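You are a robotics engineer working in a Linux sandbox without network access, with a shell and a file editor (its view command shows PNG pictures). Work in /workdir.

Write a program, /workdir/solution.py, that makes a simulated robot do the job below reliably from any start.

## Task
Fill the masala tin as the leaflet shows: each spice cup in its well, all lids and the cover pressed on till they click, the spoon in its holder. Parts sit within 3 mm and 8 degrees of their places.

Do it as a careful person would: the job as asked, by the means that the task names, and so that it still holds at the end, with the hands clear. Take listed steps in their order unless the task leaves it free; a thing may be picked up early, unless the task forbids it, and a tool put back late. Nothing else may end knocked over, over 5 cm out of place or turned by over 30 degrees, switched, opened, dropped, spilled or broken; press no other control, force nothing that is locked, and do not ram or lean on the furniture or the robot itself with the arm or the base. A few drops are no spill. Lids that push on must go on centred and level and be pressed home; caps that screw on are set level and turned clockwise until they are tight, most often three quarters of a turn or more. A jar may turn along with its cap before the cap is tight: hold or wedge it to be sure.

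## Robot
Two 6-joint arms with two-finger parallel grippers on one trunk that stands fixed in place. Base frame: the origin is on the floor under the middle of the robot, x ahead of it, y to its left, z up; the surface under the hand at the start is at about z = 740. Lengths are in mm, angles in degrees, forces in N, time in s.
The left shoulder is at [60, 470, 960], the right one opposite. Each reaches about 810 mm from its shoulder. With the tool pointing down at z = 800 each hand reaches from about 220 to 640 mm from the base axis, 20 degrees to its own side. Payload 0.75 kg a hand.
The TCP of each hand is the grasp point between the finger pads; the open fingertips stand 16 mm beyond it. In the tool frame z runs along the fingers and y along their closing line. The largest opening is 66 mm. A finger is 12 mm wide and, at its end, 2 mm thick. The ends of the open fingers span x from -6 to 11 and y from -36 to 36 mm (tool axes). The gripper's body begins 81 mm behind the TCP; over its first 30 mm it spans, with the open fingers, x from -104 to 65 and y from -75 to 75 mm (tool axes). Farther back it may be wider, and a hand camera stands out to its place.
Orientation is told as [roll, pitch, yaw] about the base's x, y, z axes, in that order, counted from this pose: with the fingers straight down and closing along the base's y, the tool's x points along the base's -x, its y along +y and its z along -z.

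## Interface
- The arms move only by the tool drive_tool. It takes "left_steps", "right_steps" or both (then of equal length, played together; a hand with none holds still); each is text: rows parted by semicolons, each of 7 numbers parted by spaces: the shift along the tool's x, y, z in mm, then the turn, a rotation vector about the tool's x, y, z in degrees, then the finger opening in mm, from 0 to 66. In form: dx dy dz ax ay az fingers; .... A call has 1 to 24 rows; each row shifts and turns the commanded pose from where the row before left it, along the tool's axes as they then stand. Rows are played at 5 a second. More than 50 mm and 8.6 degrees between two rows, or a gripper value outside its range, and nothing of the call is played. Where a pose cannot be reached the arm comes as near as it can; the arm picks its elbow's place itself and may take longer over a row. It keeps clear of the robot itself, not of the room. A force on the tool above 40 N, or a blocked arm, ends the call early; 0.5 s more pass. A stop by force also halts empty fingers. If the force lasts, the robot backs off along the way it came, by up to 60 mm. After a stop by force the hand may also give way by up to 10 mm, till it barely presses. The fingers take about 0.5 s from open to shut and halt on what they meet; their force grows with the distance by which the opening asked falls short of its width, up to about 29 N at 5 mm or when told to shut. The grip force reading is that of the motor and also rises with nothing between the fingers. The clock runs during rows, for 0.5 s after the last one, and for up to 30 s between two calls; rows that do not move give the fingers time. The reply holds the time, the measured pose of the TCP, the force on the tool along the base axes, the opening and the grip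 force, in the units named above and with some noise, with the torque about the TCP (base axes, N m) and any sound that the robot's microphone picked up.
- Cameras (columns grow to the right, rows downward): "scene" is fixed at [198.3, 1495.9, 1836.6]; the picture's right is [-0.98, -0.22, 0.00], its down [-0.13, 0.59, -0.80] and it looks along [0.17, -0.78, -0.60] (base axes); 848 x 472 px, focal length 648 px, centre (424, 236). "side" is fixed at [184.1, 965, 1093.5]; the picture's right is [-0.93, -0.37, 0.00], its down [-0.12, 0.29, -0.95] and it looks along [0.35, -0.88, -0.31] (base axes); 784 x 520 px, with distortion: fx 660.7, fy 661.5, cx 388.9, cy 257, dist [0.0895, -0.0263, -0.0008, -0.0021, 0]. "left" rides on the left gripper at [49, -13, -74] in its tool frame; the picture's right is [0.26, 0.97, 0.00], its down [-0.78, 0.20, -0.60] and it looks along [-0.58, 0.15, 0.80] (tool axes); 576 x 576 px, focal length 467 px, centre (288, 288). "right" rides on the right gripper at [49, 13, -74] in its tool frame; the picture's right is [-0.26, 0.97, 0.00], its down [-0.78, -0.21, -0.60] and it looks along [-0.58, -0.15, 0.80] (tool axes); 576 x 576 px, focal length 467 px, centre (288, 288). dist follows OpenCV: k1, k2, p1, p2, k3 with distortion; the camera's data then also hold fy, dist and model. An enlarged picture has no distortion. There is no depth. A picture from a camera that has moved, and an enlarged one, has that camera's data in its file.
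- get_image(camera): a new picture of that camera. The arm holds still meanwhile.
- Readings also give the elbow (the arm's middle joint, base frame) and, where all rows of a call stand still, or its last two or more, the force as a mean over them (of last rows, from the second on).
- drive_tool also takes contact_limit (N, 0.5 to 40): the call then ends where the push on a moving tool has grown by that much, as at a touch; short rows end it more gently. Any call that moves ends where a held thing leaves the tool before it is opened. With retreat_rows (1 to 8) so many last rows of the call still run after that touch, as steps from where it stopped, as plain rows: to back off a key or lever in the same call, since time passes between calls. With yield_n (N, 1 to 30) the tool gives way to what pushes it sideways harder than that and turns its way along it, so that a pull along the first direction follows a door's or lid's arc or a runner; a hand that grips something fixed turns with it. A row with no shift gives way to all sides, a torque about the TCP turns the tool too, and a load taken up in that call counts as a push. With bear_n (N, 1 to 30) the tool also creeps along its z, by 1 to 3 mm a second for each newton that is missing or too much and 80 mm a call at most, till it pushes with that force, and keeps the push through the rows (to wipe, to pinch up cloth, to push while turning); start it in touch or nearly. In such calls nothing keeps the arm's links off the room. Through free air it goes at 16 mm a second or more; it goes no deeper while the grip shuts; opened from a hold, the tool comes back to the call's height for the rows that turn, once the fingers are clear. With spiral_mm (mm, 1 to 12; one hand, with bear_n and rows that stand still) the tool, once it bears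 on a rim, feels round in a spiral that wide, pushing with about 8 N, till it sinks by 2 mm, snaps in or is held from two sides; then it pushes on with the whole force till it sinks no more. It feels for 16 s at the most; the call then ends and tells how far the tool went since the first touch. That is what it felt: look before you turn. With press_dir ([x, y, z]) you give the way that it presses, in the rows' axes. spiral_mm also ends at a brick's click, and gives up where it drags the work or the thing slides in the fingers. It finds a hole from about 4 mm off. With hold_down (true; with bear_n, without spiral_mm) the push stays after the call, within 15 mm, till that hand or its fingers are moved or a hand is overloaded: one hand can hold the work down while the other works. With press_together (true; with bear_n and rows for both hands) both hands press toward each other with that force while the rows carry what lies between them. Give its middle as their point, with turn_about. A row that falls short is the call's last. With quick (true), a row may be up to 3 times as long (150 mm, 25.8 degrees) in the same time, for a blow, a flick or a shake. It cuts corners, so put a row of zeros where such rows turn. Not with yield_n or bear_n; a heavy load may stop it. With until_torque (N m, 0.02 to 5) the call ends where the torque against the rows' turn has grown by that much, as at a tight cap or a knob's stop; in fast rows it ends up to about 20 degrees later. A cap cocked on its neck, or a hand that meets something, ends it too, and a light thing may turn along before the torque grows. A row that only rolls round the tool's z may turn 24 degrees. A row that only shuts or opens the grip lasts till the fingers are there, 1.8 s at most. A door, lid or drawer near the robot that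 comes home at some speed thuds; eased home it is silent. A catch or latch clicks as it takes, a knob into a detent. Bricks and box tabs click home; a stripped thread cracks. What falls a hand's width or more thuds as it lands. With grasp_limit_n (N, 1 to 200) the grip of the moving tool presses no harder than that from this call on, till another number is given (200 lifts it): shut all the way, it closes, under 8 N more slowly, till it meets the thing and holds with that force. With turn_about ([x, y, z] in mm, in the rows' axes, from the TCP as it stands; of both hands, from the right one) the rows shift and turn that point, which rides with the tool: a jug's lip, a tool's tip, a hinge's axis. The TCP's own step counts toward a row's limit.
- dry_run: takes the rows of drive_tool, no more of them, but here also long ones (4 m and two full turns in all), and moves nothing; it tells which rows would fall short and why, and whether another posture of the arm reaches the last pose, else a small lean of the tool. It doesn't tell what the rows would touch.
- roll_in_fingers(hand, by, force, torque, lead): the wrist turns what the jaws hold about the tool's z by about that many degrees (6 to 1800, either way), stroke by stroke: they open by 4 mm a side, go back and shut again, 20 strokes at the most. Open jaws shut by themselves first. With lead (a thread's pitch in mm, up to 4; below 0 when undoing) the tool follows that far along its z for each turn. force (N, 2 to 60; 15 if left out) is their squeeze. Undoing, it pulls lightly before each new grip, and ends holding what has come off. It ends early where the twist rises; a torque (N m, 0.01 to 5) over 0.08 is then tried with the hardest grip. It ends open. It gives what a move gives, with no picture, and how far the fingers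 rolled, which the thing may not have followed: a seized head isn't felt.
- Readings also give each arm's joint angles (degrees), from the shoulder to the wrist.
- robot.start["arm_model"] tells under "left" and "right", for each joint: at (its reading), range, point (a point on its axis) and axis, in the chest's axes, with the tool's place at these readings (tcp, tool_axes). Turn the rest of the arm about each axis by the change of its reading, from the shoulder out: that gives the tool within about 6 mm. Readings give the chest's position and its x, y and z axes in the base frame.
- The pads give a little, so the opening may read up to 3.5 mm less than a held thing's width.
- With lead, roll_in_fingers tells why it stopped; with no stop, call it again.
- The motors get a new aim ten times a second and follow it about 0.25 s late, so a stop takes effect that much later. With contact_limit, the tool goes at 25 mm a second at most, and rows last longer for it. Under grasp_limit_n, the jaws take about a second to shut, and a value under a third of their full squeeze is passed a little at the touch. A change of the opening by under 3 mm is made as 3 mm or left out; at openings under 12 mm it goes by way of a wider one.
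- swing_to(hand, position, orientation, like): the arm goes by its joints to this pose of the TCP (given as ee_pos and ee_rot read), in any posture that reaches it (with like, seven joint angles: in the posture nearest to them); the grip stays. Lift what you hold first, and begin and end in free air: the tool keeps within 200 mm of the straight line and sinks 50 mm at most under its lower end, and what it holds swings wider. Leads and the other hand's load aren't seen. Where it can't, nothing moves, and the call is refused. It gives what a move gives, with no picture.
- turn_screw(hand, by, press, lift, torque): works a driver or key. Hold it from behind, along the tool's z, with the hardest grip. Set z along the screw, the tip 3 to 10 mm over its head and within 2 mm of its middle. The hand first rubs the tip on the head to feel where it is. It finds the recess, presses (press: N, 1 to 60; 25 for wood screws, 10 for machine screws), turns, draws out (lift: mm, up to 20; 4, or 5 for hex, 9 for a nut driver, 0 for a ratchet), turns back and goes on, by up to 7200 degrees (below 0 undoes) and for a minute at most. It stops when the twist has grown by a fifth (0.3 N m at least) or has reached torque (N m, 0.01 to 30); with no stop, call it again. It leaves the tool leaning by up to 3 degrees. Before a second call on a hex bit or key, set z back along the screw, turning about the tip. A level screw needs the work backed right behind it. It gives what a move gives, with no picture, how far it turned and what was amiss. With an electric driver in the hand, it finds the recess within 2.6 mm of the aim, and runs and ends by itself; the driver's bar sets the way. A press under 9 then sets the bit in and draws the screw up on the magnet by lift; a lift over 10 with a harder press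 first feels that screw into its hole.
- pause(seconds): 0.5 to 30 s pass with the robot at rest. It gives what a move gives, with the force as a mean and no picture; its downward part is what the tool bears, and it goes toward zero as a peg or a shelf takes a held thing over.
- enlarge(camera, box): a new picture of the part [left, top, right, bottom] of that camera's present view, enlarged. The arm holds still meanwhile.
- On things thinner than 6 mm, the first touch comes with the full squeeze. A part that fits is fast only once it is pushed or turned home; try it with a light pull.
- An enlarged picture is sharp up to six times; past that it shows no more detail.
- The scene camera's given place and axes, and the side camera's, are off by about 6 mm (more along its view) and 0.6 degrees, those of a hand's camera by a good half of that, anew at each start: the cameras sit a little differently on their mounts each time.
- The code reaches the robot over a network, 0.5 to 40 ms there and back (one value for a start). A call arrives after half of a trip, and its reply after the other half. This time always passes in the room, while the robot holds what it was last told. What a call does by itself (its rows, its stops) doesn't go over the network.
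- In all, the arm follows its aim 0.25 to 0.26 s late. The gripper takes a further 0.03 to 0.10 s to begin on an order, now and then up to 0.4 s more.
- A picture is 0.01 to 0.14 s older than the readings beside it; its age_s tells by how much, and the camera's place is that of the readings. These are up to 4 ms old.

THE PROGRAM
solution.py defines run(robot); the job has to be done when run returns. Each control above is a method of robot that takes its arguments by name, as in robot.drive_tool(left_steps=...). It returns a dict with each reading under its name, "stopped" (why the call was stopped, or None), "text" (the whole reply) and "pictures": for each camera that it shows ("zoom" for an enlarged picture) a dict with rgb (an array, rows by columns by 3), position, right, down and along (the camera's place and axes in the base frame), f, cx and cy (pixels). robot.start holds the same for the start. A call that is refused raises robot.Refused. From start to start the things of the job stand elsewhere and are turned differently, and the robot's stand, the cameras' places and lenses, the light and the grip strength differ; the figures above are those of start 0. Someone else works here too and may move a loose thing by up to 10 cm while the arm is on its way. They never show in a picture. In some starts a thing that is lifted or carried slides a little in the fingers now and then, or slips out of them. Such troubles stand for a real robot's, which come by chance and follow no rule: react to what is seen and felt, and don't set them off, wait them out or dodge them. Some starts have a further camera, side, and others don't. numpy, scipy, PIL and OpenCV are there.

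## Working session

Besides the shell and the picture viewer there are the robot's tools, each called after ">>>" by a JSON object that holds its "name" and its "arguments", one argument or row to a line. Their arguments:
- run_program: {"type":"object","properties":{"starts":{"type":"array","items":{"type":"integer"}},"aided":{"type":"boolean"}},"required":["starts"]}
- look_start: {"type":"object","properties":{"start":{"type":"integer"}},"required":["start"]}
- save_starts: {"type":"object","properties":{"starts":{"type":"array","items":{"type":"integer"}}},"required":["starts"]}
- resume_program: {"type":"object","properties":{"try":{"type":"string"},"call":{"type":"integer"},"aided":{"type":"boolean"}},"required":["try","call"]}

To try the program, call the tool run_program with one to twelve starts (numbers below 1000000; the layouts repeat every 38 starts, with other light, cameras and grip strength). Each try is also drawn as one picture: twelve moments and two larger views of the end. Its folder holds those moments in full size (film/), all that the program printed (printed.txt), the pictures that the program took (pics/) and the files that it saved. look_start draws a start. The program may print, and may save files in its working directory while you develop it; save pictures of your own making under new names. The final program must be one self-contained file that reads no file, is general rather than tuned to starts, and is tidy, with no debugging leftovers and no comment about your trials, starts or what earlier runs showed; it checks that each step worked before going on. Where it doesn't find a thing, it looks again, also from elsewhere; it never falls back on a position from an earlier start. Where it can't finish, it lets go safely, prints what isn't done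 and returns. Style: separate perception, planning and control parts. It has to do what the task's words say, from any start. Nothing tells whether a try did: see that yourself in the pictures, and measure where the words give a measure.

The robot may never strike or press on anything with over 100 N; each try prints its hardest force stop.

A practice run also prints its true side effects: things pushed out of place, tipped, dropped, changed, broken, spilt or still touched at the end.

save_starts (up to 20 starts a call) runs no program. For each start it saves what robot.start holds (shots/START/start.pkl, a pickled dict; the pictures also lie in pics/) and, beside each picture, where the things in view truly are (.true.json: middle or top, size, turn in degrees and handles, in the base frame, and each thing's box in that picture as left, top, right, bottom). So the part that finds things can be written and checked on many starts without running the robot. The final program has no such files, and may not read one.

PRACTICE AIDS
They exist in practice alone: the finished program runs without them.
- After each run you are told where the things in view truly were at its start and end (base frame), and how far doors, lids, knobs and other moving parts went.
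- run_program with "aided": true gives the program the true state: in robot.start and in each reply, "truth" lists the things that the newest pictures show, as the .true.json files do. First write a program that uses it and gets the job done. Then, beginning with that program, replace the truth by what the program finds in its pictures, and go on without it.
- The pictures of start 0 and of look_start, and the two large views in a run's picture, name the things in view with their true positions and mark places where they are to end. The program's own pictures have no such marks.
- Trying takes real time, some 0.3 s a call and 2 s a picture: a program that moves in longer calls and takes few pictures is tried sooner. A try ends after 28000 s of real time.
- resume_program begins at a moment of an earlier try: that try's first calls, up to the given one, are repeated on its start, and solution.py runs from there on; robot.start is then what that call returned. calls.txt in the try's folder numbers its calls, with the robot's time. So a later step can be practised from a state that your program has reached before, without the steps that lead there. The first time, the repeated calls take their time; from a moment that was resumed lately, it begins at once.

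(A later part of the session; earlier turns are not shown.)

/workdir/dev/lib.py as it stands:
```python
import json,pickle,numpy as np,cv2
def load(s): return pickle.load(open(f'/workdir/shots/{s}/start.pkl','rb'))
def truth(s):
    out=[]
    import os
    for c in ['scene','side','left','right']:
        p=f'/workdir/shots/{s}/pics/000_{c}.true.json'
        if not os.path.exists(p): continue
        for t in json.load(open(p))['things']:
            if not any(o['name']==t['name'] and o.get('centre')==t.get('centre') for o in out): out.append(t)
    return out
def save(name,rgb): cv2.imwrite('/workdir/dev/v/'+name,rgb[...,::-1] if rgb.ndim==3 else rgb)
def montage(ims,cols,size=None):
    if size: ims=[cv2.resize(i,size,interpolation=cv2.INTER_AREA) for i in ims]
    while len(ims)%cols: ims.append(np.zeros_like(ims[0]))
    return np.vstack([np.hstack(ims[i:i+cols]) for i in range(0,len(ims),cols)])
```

View /workdir/dev/v/m0.png

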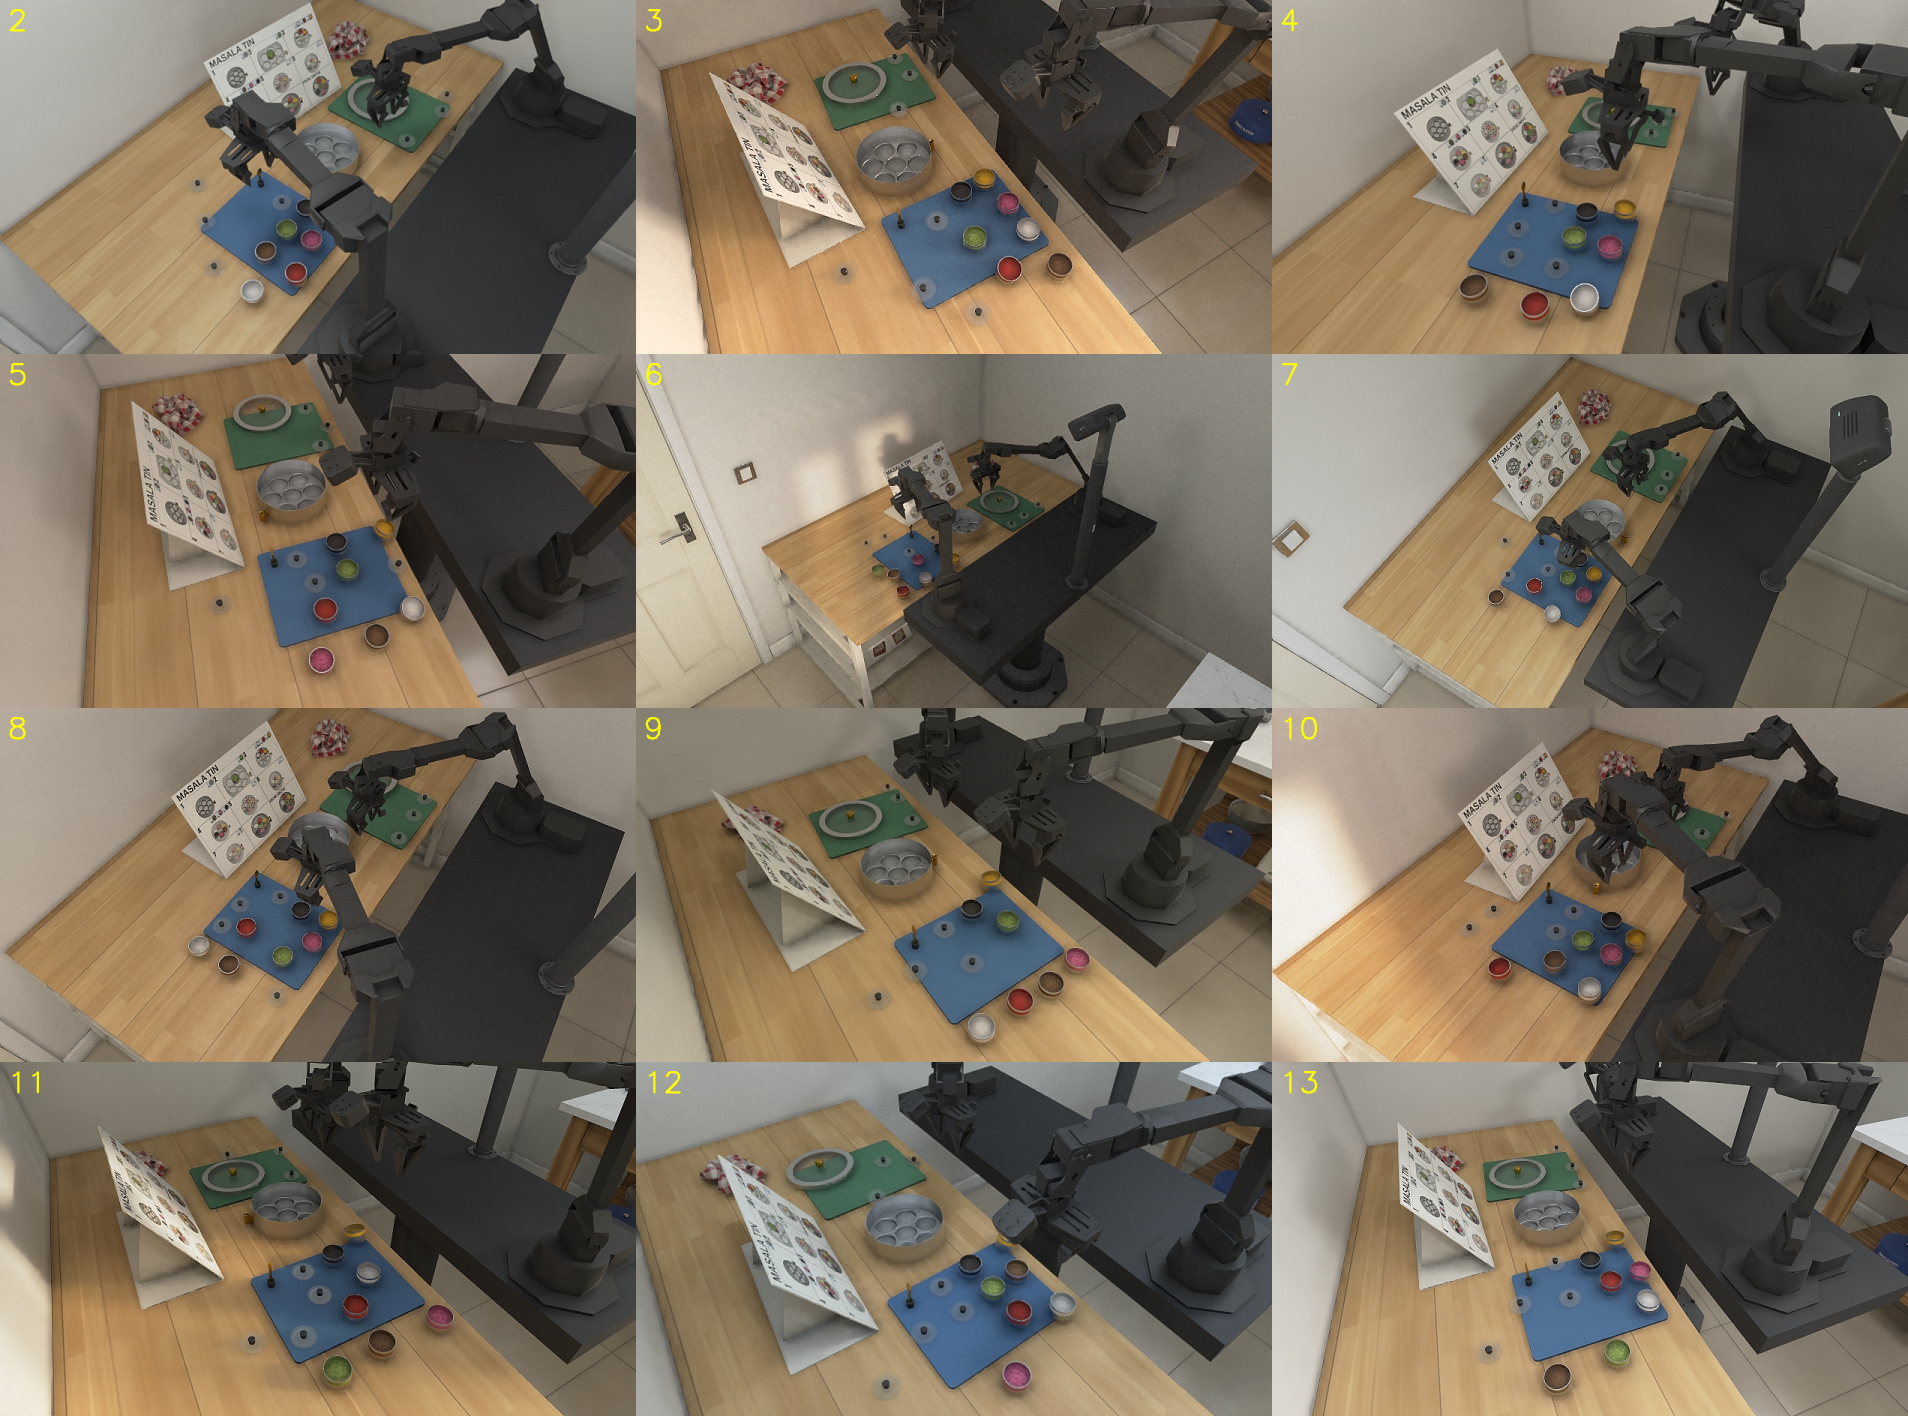

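```bash
cd /workdir/dev; python3 -c "
from lib import *
import collections
R=collections.defaultdict(list)
for s in range(38):
    T=truth(s)
    for t in T: R[t['name']].append(t['centre']+[t['tilt'],t['yaw'],s])
    print(s,[(t['name'][:9],t['centre'],t['tilt']) for t in T if t['tilt']>0], 'lids',sum('cup lid' in t['name'] for t in T))
for k,v in R.items():
    v=np.array(v); print(k,len(v),v.min(0),v.max(0))
print([t for t in truth(10) if 'tin' in t['name']])
print(np.array(R['brass spice spoon'])[:,[0,1,2,4]].astype(int).tolist())
"
cat > /workdir/solution.py <<'E'
import numpy as np
def proj(c,p):
    d=np.array(p)-c['position']; z=d@c['along']
    return np.array([c['cx']+c['f']*(d@c['right'])/z, c['cy']+c['f']*(d@c['down'])/z])
def run(robot):
    print(robot.start.get('truth'))
    r=robot.enlarge(camera='side',box=[120,80,380,320])
    r=robot.enlarge(camera='side',box=[130,85,260,200])
    r=robot.enlarge(camera='side',box=[240,85,370,200])
    r=robot.enlarge(camera='side',box=[180,150,310,290])
    r=robot.enlarge(camera='side',box=[260,150,390,280])
    r=robot.enlarge(camera='side',box=[280,230,400,350])
    r=robot.enlarge(camera='side',box=[400,170,540,270])
    r=robot.enlarge(camera='side',box=[380,400,500,500])
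    r=robot.enlarge(camera='scene',box=[360,170,490,270])
    print({k:v for k,v in r['pictures']['zoom'].items() if k!='rgb'}, r['pictures']['zoom']['rgb'].shape, r['text'])
E
```

```text
0 [('clear cup', [344.0, -137.0, 757.0], 17), ('clear cup', [285.0, -385.0, 758.0], 21)] lids 7
1 [('turmeric ', [283.0, 123.0, 765.0], 18), ('chilli cu', [555.0, 360.0, 763.0], 13)] lids 7
2 [('turmeric ', [318.0, 173.0, 764.0], 14)] lids 7
3 [('chilli cu', [424.0, 509.0, 763.0], 13), ('clear cup', [418.0, -94.0, 757.0], 18)] lids 7
4 [('rock salt', [437.0, 502.0, 765.0], 18)] lids 7
5 [('turmeric ', [276.0, 172.0, 763.0], 14), ('rock salt', [303.0, 402.0, 765.0], 18), ('clear cup', [279.0, 277.0, 756.0], 16), ('clear cup', [285.0, -296.0, 758.0], 21)] lids 7
6 [('cumin cup', [414.0, 467.0, 762.0], 11), ('clear cup', [493.0, 168.0, 755.0], 13)] lids 7
7 [('rock salt', [388.0, 452.0, 765.0], 18)] lids 7
8 [] lids 7
9 [('turmeric ', [300.0, 170.0, 763.0], 13), ('clear cup', [300.0, -434.0, 756.0], 15)] lids 7
10 [('clear cup', [299.0, -413.0, 757.0], 17)] lids 6
11 [('turmeric ', [316.0, 79.0, 765.0], 19)] lids 7
12 [('turmeric ', [282.0, 112.0, 764.0], 17), ('clear cup', [464.0, -240.0, 758.0], 21), ('clear cup', [286.0, -333.0, 758.0], 22)] lids 7
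13 [('turmeric ', [314.0, 168.0, 763.0], 12), ('clear cup', [315.0, -429.0, 755.0], 11)] lids 7
14 [('cardamom ', [305.0, 454.0, 764.0], 16), ('clear cup', [279.0, -186.0, 756.0], 16), ('clear cup', [286.0, -309.0, 758.0], 22)] lids 7
15 [('clear cup', [487.0, 172.0, 756.0], 14)] lids 7
16 [('rock salt', [297.0, 464.0, 763.0], 12), ('clear cup', [494.0, 182.0, 759.0], 24), ('clear cup', [286.0, -156.0, 758.0], 22), ('clear cup', [424.0, -429.0, 752.0], 3)] lids 7
17 [('clear cup', [628.0, 316.0, 757.0], 18)] lids 7
18 [('clear cup', [319.0, -190.0, 757.0], 18)] lids 7
19 [('clear cup', [287.0, -401.0, 757.0], 18)] lids 7
20 [('clear cup', [404.0, -191.0, 758.0], 22), ('clear cup', [336.0, -413.0, 758.0], 22)] lids 7
21 [('turmeric ', [282.0, 71.0, 763.0], 12), ('clear cup', [284.0, -369.0, 757.0], 19), ('clear cup', [313.0, -512.0, 757.0], 18)] lids 7
22 [('rock salt', [303.0, 465.0, 762.0], 11), ('clear cup', [285.0, -257.0, 758.0], 21), ('clear cup', [344.0, -429.0, 752.0], 3)] lids 7
23 [('mustard s', [395.0, 170.0, 764.0], 16)] lids 7
24 [('rock salt', [319.0, 308.0, 763.0], 14), ('clear cup', [487.0, 31.0, 758.0], 22), ('clear cup', [638.0, 136.0, 755.0], 12)] lids 7
25 [('mustard s', [514.0, 119.0, 763.0], 13), ('clear cup', [726.0, 365.0, 758.0], 20), ('clear cup', [431.0, -482.0, 755.0], 13)] lids 7
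26 [('turmeric ', [282.0, 182.0, 764.0], 17)] lids 7
27 [('clear cup', [300.0, -436.0, 752.0], 3)] lids 7
28 [('turmeric ', [383.0, 258.0, 765.0], 18), ('mustard s', [489.0, 227.0, 764.0], 17), ('clear cup', [735.0, 450.0, 756.0], 13), ('clear cup', [378.0, -90.0, 758.0], 21)] lids 7
29 [('turmeric ', [278.0, 153.0, 764.0], 15), ('clear cup', [493.0, 121.0, 756.0], 14), ('clear cup', [315.0, -476.0, 757.0], 18)] lids 7
30 [('chilli cu', [494.0, 458.0, 763.0], 14), ('clear cup', [519.0, 179.0, 758.0], 20)] lids 7
31 [('chilli cu', [561.0, 458.0, 763.0], 14), ('clear cup', [343.0, -406.0, 758.0], 21)] lids 7
32 [] lids 7
33 [('clear cup', [511.0, 180.0, 758.0], 20), ('clear cup', [309.0, -155.0, 757.0], 19)] lids 7
34 [('chilli cu', [513.0, 451.0, 765.0], 19)] lids 7
35 [('turmeric ', [280.0, 230.0, 764.0], 16), ('rock salt', [297.0, 454.0, 764.0], 16), ('clear cup', [509.0, 178.0, 757.0], 18), ('clear cup', [317.0, -424.0, 755.0], 12)] lids 7
36 [('rock salt', [597.0, 466.0, 762.0], 11), ('clear cup', [527.0, 180.0, 758.0], 21), ('clear cup', [633.0, 369.0, 756.0], 14), ('clear cup', [287.0, -422.0, 755.0], 13)] lids 7
37 [('turmeric ', [298.0, 173.0, 763.0], 14), ('mustard s', [388.0, 177.0, 764.0], 17), ('clear cup', [317.0, -430.0, 757.0], 17)] lids 7
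round spice tin 38 [ 416. -150.  772.    0. -179.    0.] [590.  99. 772.   0. 172.  37.]
cardamom cup 38 [ 305.  166.  758.    0. -167.    0.] [585. 506. 766.  16. 179.  37.]
turmeric cup 38 [ 276.   42.  763.    0. -145.    0.] [429. 272. 766.  19. 156.  37.]
chilli cup 38 [ 310.  250.  758.    0. -165.    0.] [637. 548. 766.  19. 177.  37.]
rock salt cup 38 [ 297.  226.  758.    0. -177.    0.] [636. 548. 766.  18. 176.  37.]
mustard seed cup 38 [ 375.   80.  763.    0. -172.    0.] [514. 280. 766.  17. 102.  37.]
rose petal cup 38 [ 302.  188.  758.    0. -174.    0.] [540. 506. 766.   0. 165.  37.]
cumin cup 38 [ 300.  206.  758.    0. -170.    0.] [708. 557. 766.  11. 136.  37.]
brass spice spoon 38 [563.  80. 787.   0. -91.   0.] [681. 280. 787.   0. -90.  37.]
clear cup lid 265 [ 279. -549.  751.    0. -179.    0.] [744. 555. 759.  24. 178.  37.]
spice tin cover 1 [ 519. -342.  765.    0.   49.   10.] [ 519. -342.  765.    0.   49.   10.]
[{'name': 'round spice tin', 'centre': [514.0, 26.0, 772.0], 'size': [222.0, 196.0, 64.0], 'yaw': 104.0, 'tilt': 0, 'foot_top_z': [740.0, 804.0], 'box': [404, 168, 492, 249]}, {'name': 'spice tin cover', 'centre': [519.0, -342.0, 765.0], 'size': [204.0, 204.0, 34.0], 'yaw': 49.0, 'tilt': 0, 'foot_top_z': [748.0, 782.0], 'box': [533, 119, 554, 153]}]
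[[581, 230, 787, -90], [581, 130, 787, -90], [581, 230, 787, -90], [581, 280, 787, -90], [681, 280, 787, -90], [581, 180, 787, -90], [581, 230, 787, -90], [581, 230, 787, -90], [631, 130, 787, -90], [581, 230, 787, -90], [581, 230, 787, -90], [581, 130, 787, -90], [581, 130, 787, -90], [581, 230, 787, -90], [581, 230, 787, -90], [581, 230, 787, -90], [581, 230, 787, -90], [581, 130, 787, -90], [581, 180, 787, -90], [581, 230, 787, -90], [631, 180, 787, -90], [581, 130, 787, -90], [581, 230, 787, -90], [563, 220, 787, -91], [581, 80, 787, -90], [681, 180, 787, -90], [581, 180, 787, -90], [576, 224, 787, -91], [681, 280, 787, -90], [581, 180, 787, -90], [581, 230, 787, -90], [581, 230, 787, -90], [581, 130, 787, -90], [581, 230, 787, -90], [581, 230, 787, -90], [581, 230, 787, -90], [581, 230, 787, -90], [581, 230, 787, -90]]
```

>>> {"name": "run_program", "arguments": {
  "starts": [0],
  "aided": true
}}

```text
start 0: the program ran to its end; ended at 0 s after 9 calls; force stops 0; side effects: none; picture: runs/004_start0/film.png
truly, at the start (base frame, mm): round spice tin middle [523.0, 50.0, 772.0], turned 3.0 degrees; cardamom cup middle [413.0, 315.0, 766.0], turned -90.0 degrees; turmeric cup middle [292.0, 197.0, 766.0], turned -93.0 degrees; chilli cup middle [501.0, 431.0, 766.0], turned 91.0 degrees; rock salt cup middle [324.0, 497.0, 758.0], turned -1.0 degrees; mustard seed cup middle [413.0, 230.0, 766.0], turned -90.0 degrees; rose petal cup middle [329.0, 315.0, 766.0], turned -90.0 degrees; cumin cup middle [413.0, 400.0, 766.0], turned -90.0 degrees; brass spice spoon middle [581.0, 230.0, 787.0], turned -90.0 degrees; clear cup lid middle [507.0, 333.0, 759.0], turned -145.0 degrees; clear cup lid middle [500.0, 250.0, 759.0],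 turned -97.0 degrees; clear cup lid middle [600.0, 400.0, 759.0], turned -30.0 degrees; clear cup lid middle [734.0, 305.0, 751.0], turned -92.0 degrees; clear cup lid middle [344.0, -137.0, 757.0], turned -158.0 degrees; clear cup lid middle [297.0, -273.0, 759.0], turned 11.0 degrees; clear cup lid middle [285.0, -385.0, 758.0], turned -120.0 degrees
truly, at the end (base frame, mm): round spice tin middle [523.0, 50.0, 772.0], turned 3.0 degrees; cardamom cup middle [413.0, 315.0, 766.0], turned -90.0 degrees; turmeric cup middle [292.0, 197.0, 766.0], turned -93.0 degrees; chilli cup middle [501.0, 431.0, 766.0], turned 91.0 degrees; rock salt cup middle [324.0, 497.0, 758.0], turned -1.0 degrees; mustard seed cup middle [413.0, 230.0, 766.0], turned -90.0 degrees; rose petal cup middle [329.0, 315.0, 766.0], turned -90.0 degrees; cumin cup middle [413.0, 400.0, 766.0], turned -90.0 degrees; brass spice spoon middle [581.0, 230.0, 787.0], turned -90.0 degrees; clear cup lid middle [507.0, 333.0, 759.0], turned -145.0 degrees; clear cup lid middle [500.0, 250.0, 759.0], turned -97.0 degrees; clear cup lid middle [600.0, 400.0, 759.0], turned -30.0 degrees; clear cup lid middle [734.0, 305.0, 751.0], turned -92.0 degrees; clear cup lid middle [344.0, -137.0, 757.0], turned -158.0 degrees; clear cup lid middle [297.0, -273.0, 759.0], turned 11.0 degrees; clear cup lid middle [285.0, -385.0, 758.0], turned -120.0 degrees
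], 'yaw': 3.0, 'tilt': 0, 'foot_top_z': [740.0, 804.0]}, {'name': 'cardamom cup', 'centre': [413.0, 315.0, 766.0], 'size': [54.0, 54.0, 36.0], 'yaw': -90.0, 'tilt': 0, 'foot_top_z': [748.0, 784.0]}, {'name': 'turmeric cup', 'centre': [292.0, 197.0, 766.0], 'size': [54.0, 54.0, 36.0], 'yaw': -93.0, 'tilt': 0, 'foot_top_z': [748.0, 784.0]}, {'name': 'chilli cup', 'centre': [501.0, 431.0, 766.0], 'size': [54.0, 54.0, 36.0], 'yaw': 91.0, 'tilt': 0, 'foot_top_z': [748.0, 784.0]}, {'name': 'rock salt cup', 'centre': [324.0, 497.0, 758.0], 'size': [54.0, 54.0, 36.0], 'yaw': -1.0, 'tilt': 0, 'foot_top_z': [740.0, 776.0]}, {'name': 'mustard seed cup', 'centre': [413.0, 230.0, 766.0], 'size': [54.0, 54.0, 36.0], 'yaw': -90.0, 'tilt': 0, 'foot_top_z': [748.0, 784.0]}, {'name': 'rose petal cup', 'centre': [329.0, 315.0, 766.0], 'size': [54.0, 54.0, 36.0], 'yaw': -90.0, 'tilt': 0, 'foot_top_z': [748.0, 784.0]}, {'name': 'cumin cup', 'centre': [413.0, 400.0, 766.0], 'size': [54.0, 54.0, 36.0], 'yaw': -90.0, 'tilt': 0, 'foot_top_z': [748.0, 784.0]}, {'name': 'brass spice spoon', 'centre': [581.0, 230.0, 787.0], 'size': [21.0, 7.0, 77.0], 'yaw': -90.0, 'tilt': 0, 'foot_top_z': [748.0, 825.0]}, {'name': 'clear cup lid', 'centre': [507.0, 333.0, 759.0], 'size': [56.0, 56.0, 22.0], 'yaw': -145.0, 'tilt': 0, 'foot_top_z': [748.0, 770.0]}, {'name': 'clear cup lid', 'centre': [500.0, 250.0, 759.0], 'size': [56.0, 56.0, 22.0], 'yaw': -97.0, 'tilt': 0, 'foot_top_z': [748.0, 770.0]}, {'name': 'clear cup lid', 'centre': [600.0, 400.0, 759.0], 'size': [56.0, 56.0, 22.0], 'yaw': -30.0, 'tilt': 0, 'foot_top_z': [748.0, 770.0]}, {'name': 'clear cup lid', 'centre': [734.0, 305.0, 751.0], 'size': [56.0, 56.0, 22.0], 'yaw': -92.0, 'tilt': 0, 'foot_top_z': [740.0, 762.0]}, {'name': 'clear cup lid', 'centre':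 [344.0, -137.0, 757.0], 'size': [56.0, 56.0, 22.0], 'yaw': -158.0, 'tilt': 17, 'foot_top_z': [735.0, 778.0]}, {'name': 'clear cup lid', 'centre': [297.0, -273.0, 759.0], 'size': [56.0, 56.0, 22.0], 'yaw': 11.0, 'tilt': 0, 'foot_top_z': [748.0, 770.0]}, {'name': 'clear cup lid', 'centre': [285.0, -385.0, 758.0], 'size': [56.0, 56.0, 22.0], 'yaw': -120.0, 'tilt': 21, 'foot_top_z': [734.0, 782.0]}]
{'position': array([ 198.3, 1495.9, 1836.6]), 'right': array([-0.9758, -0.2184,  0.    ]), 'down': array([-0.1312,  0.5861, -0.7995]), 'along': array([ 0.1747, -0.7802, -0.6006]), 'f': 3060.5, 'cx': 419.3, 'cy': 311.5, 'age_s': 0.084} (472, 848, 3) 4.72 times; it has an f, cx and cy of its own
```

```bash
cd /workdir; ls runs/004_start0 runs/004_start0/*/; cat runs/004_start0/calls.txt; cd dev; python3 -c "
from lib import *
import glob
ims=[cv2.imread(f)[...,::-1] for f in sorted(glob.glob('../runs/004_start0/pics/*zoom*.png'))]
print([i.shape for i in ims])
save('z.png',montage(ims[:4],2,(784,520)))
save('z2.png',montage(ims[4:],2,(784,520)))
"
```

```text
runs/004_start0:
calls.txt
film
film.png
pics
printed.txt
solution.py

runs/004_start0/film/:
00_0s.png
01_0s.png
02_0s.png
03_0s.png
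04_0s.png
05_0s.png
06_0s.png
07_0s.png
08_0s.png
09_0s.png
10_0s.png
11_0s.png

runs/004_start0/pics/:
000_left.json
000_left.png
000_right.json
000_right.png
000_scene.json
000_scene.png
000_side.json
000_side.png
001_zoom.json
001_zoom.png
002_zoom.json
002_zoom.png
003_zoom.json
003_zoom.png
004_zoom.json
004_zoom.png
005_zoom.json
005_zoom.png
006_zoom.json
006_zoom.png
007_zoom.json
007_zoom.png
008_zoom.json
008_zoom.png
009_zoom.json
009_zoom.png
1 0.1 s enlarge
2 0.1 s enlarge
3 0.1 s enlarge
4 0.1 s enlarge
5 0.1 s enlarge
6 0.2 s enlarge
7 0.2 s enlarge
8 0.2 s enlarge
9 0.2 s enlarge
[(521, 784, 3), (521, 784, 3), (521, 784, 3), (521, 784, 3), (521, 784, 3), (521, 784, 3), (521, 784, 3), (521, 784, 3), (472, 848, 3)]
```

View /workdir/dev/v/z.png

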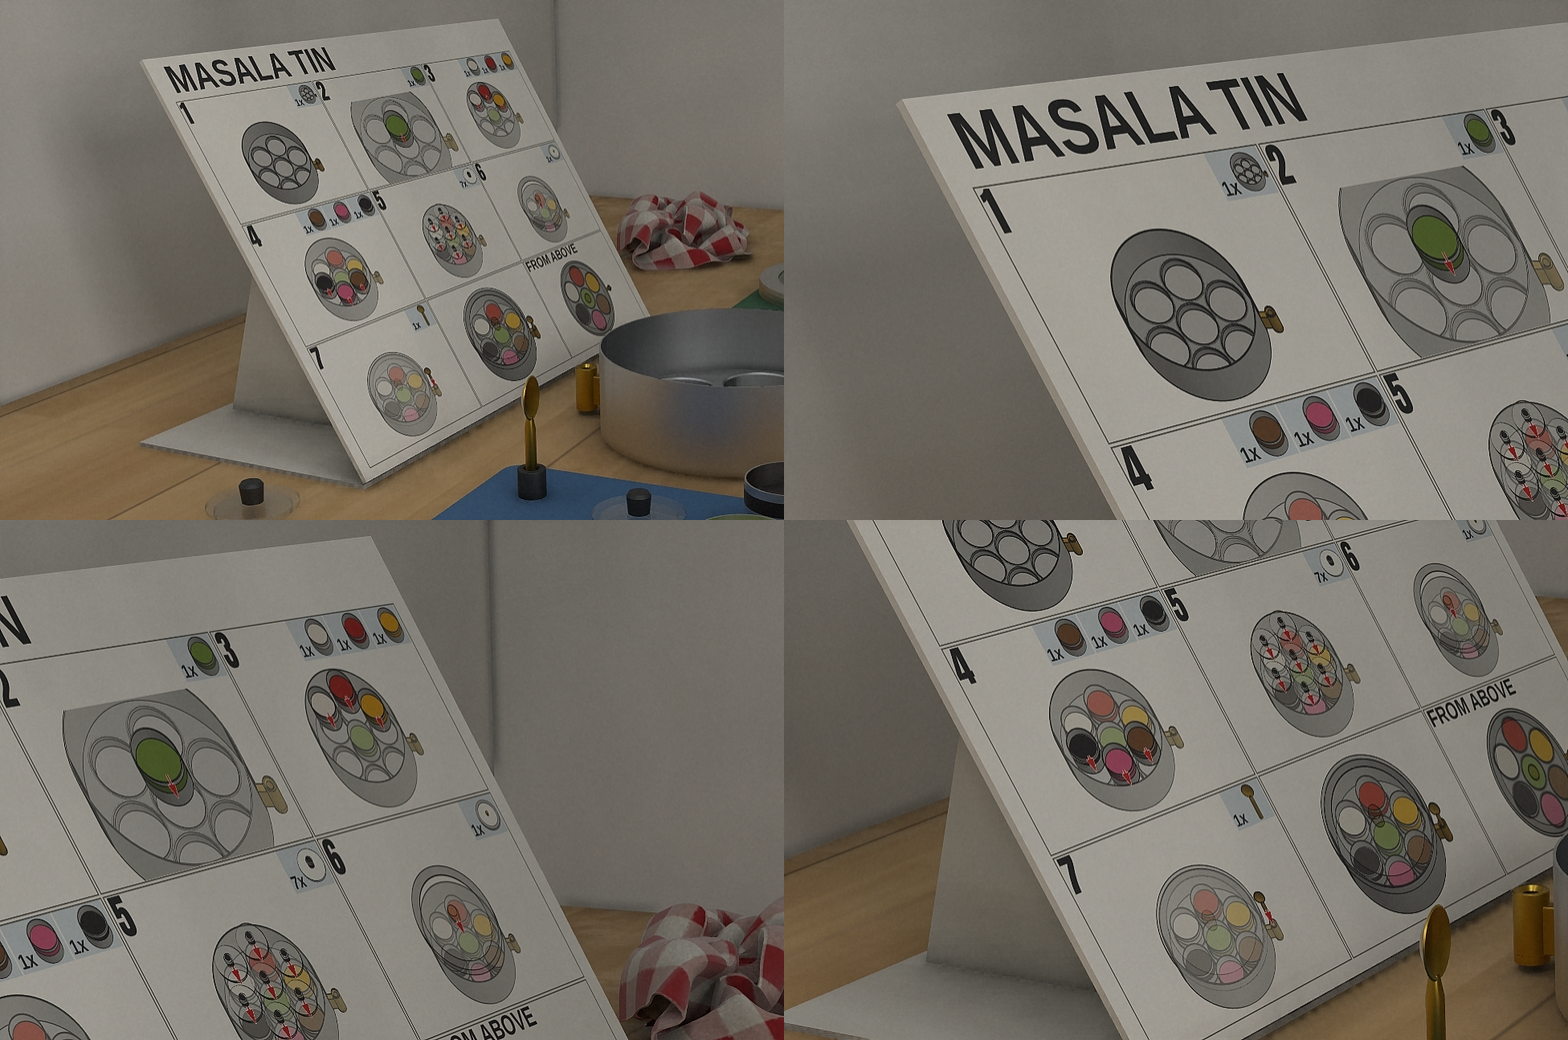

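View /workdir/dev/v/z2.png

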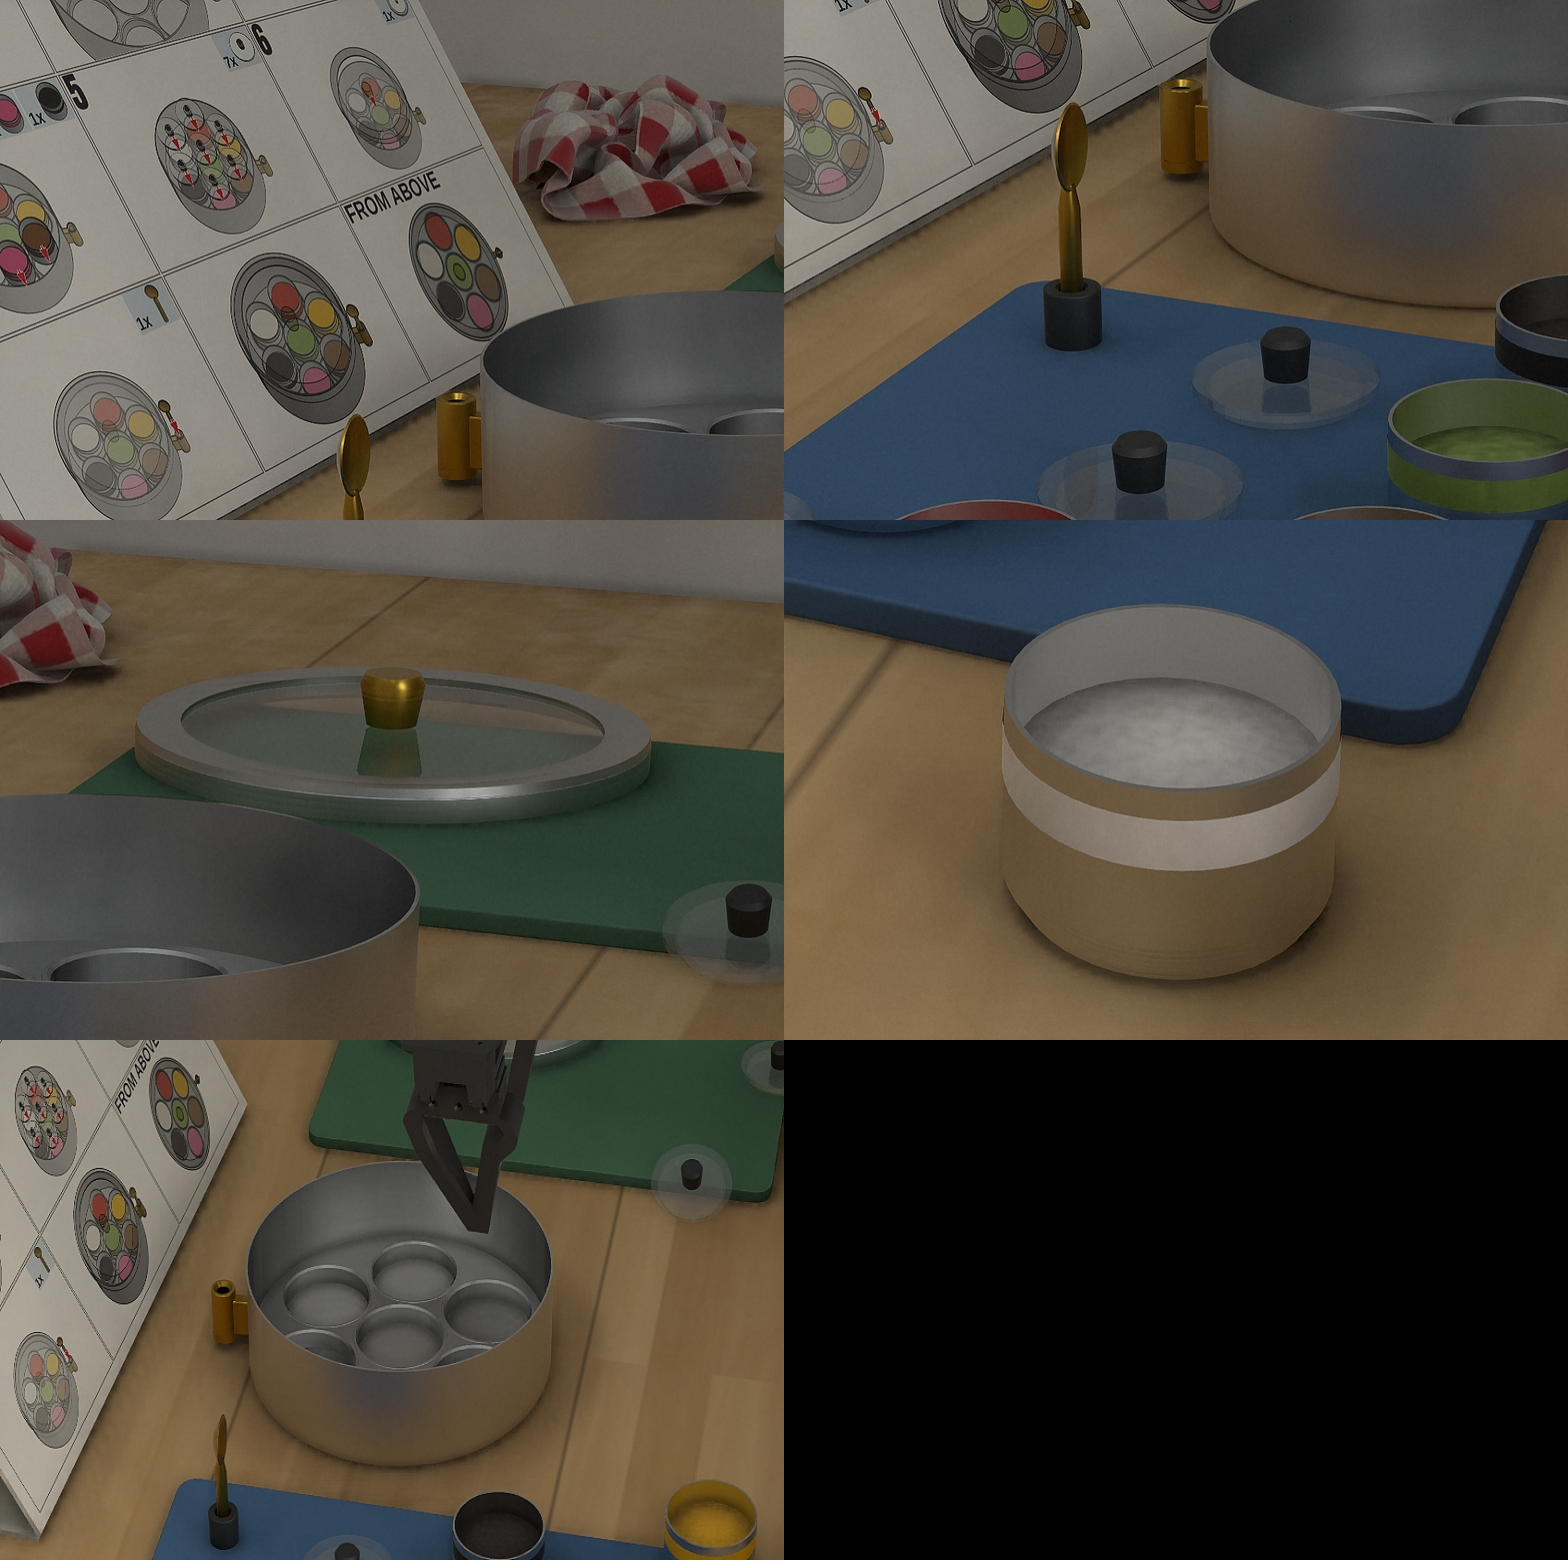

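View /workdir/runs/004_start0/film.png

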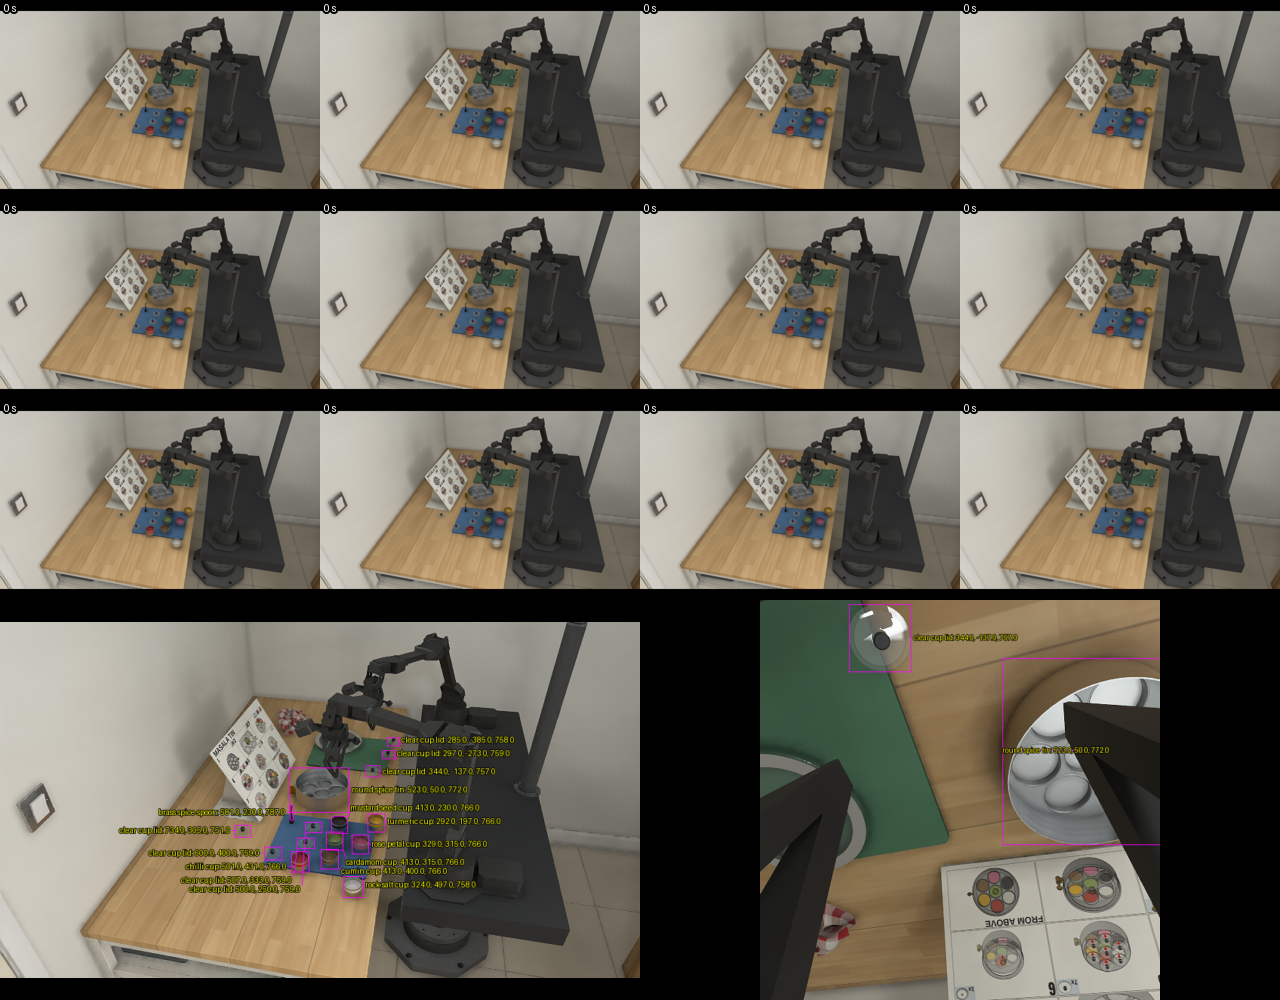

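```bash
cd /workdir/dev; cat >> lib.py <<'E'
def proj(c,p):
    d=np.asarray(p,float)-c['position']; z=d@c['along']
    x=(d@c['right'])/z; y=(d@c['down'])/z
    if 'dist' in c:
        k1,k2,p1,p2,k3=c['dist']; r=x*x+y*y; k=1+k1*r+k2*r*r+k3*r**3
        x,y=x*k+2*p1*x*y+p2*(r+2*x*x), y*k+p1*(r+2*y*y)+2*p2*x*y
    return np.stack([c['cx']+c['f']*x, c['cy']+c.get('fy',c['f'])*y],-1)
E
python3 -c "
from lib import *
ims=[]
for s in range(40):
    st=load(s); T=truth(s); tin=np.array([t for t in T if 'round' in t['name']][0]['centre'])
    c=st['pictures']['side']
    p=np.array([760,tin[1],860]); u=proj(c,p); z=(p-c['position'])@c['along']; h=c['f']*210/z
    M=np.array([[h/160,0,u[0]-h],[0,h/160,u[1]-h]])
    im=cv2.warpAffine(c['rgb'],M,(320,320),flags=cv2.WARP_INVERSE_MAP|cv2.INTER_CUBIC); im=np.clip(im*1.5,0,255).astype('uint8');cv2.putText(im,str(s),(10,30),0,1,(255,255,0),2); ims.append(im)
save('l0.png',montage(ims[:20],5));save('l1.png',montage(ims[20:],5))
"
```

```text
(no output)
```

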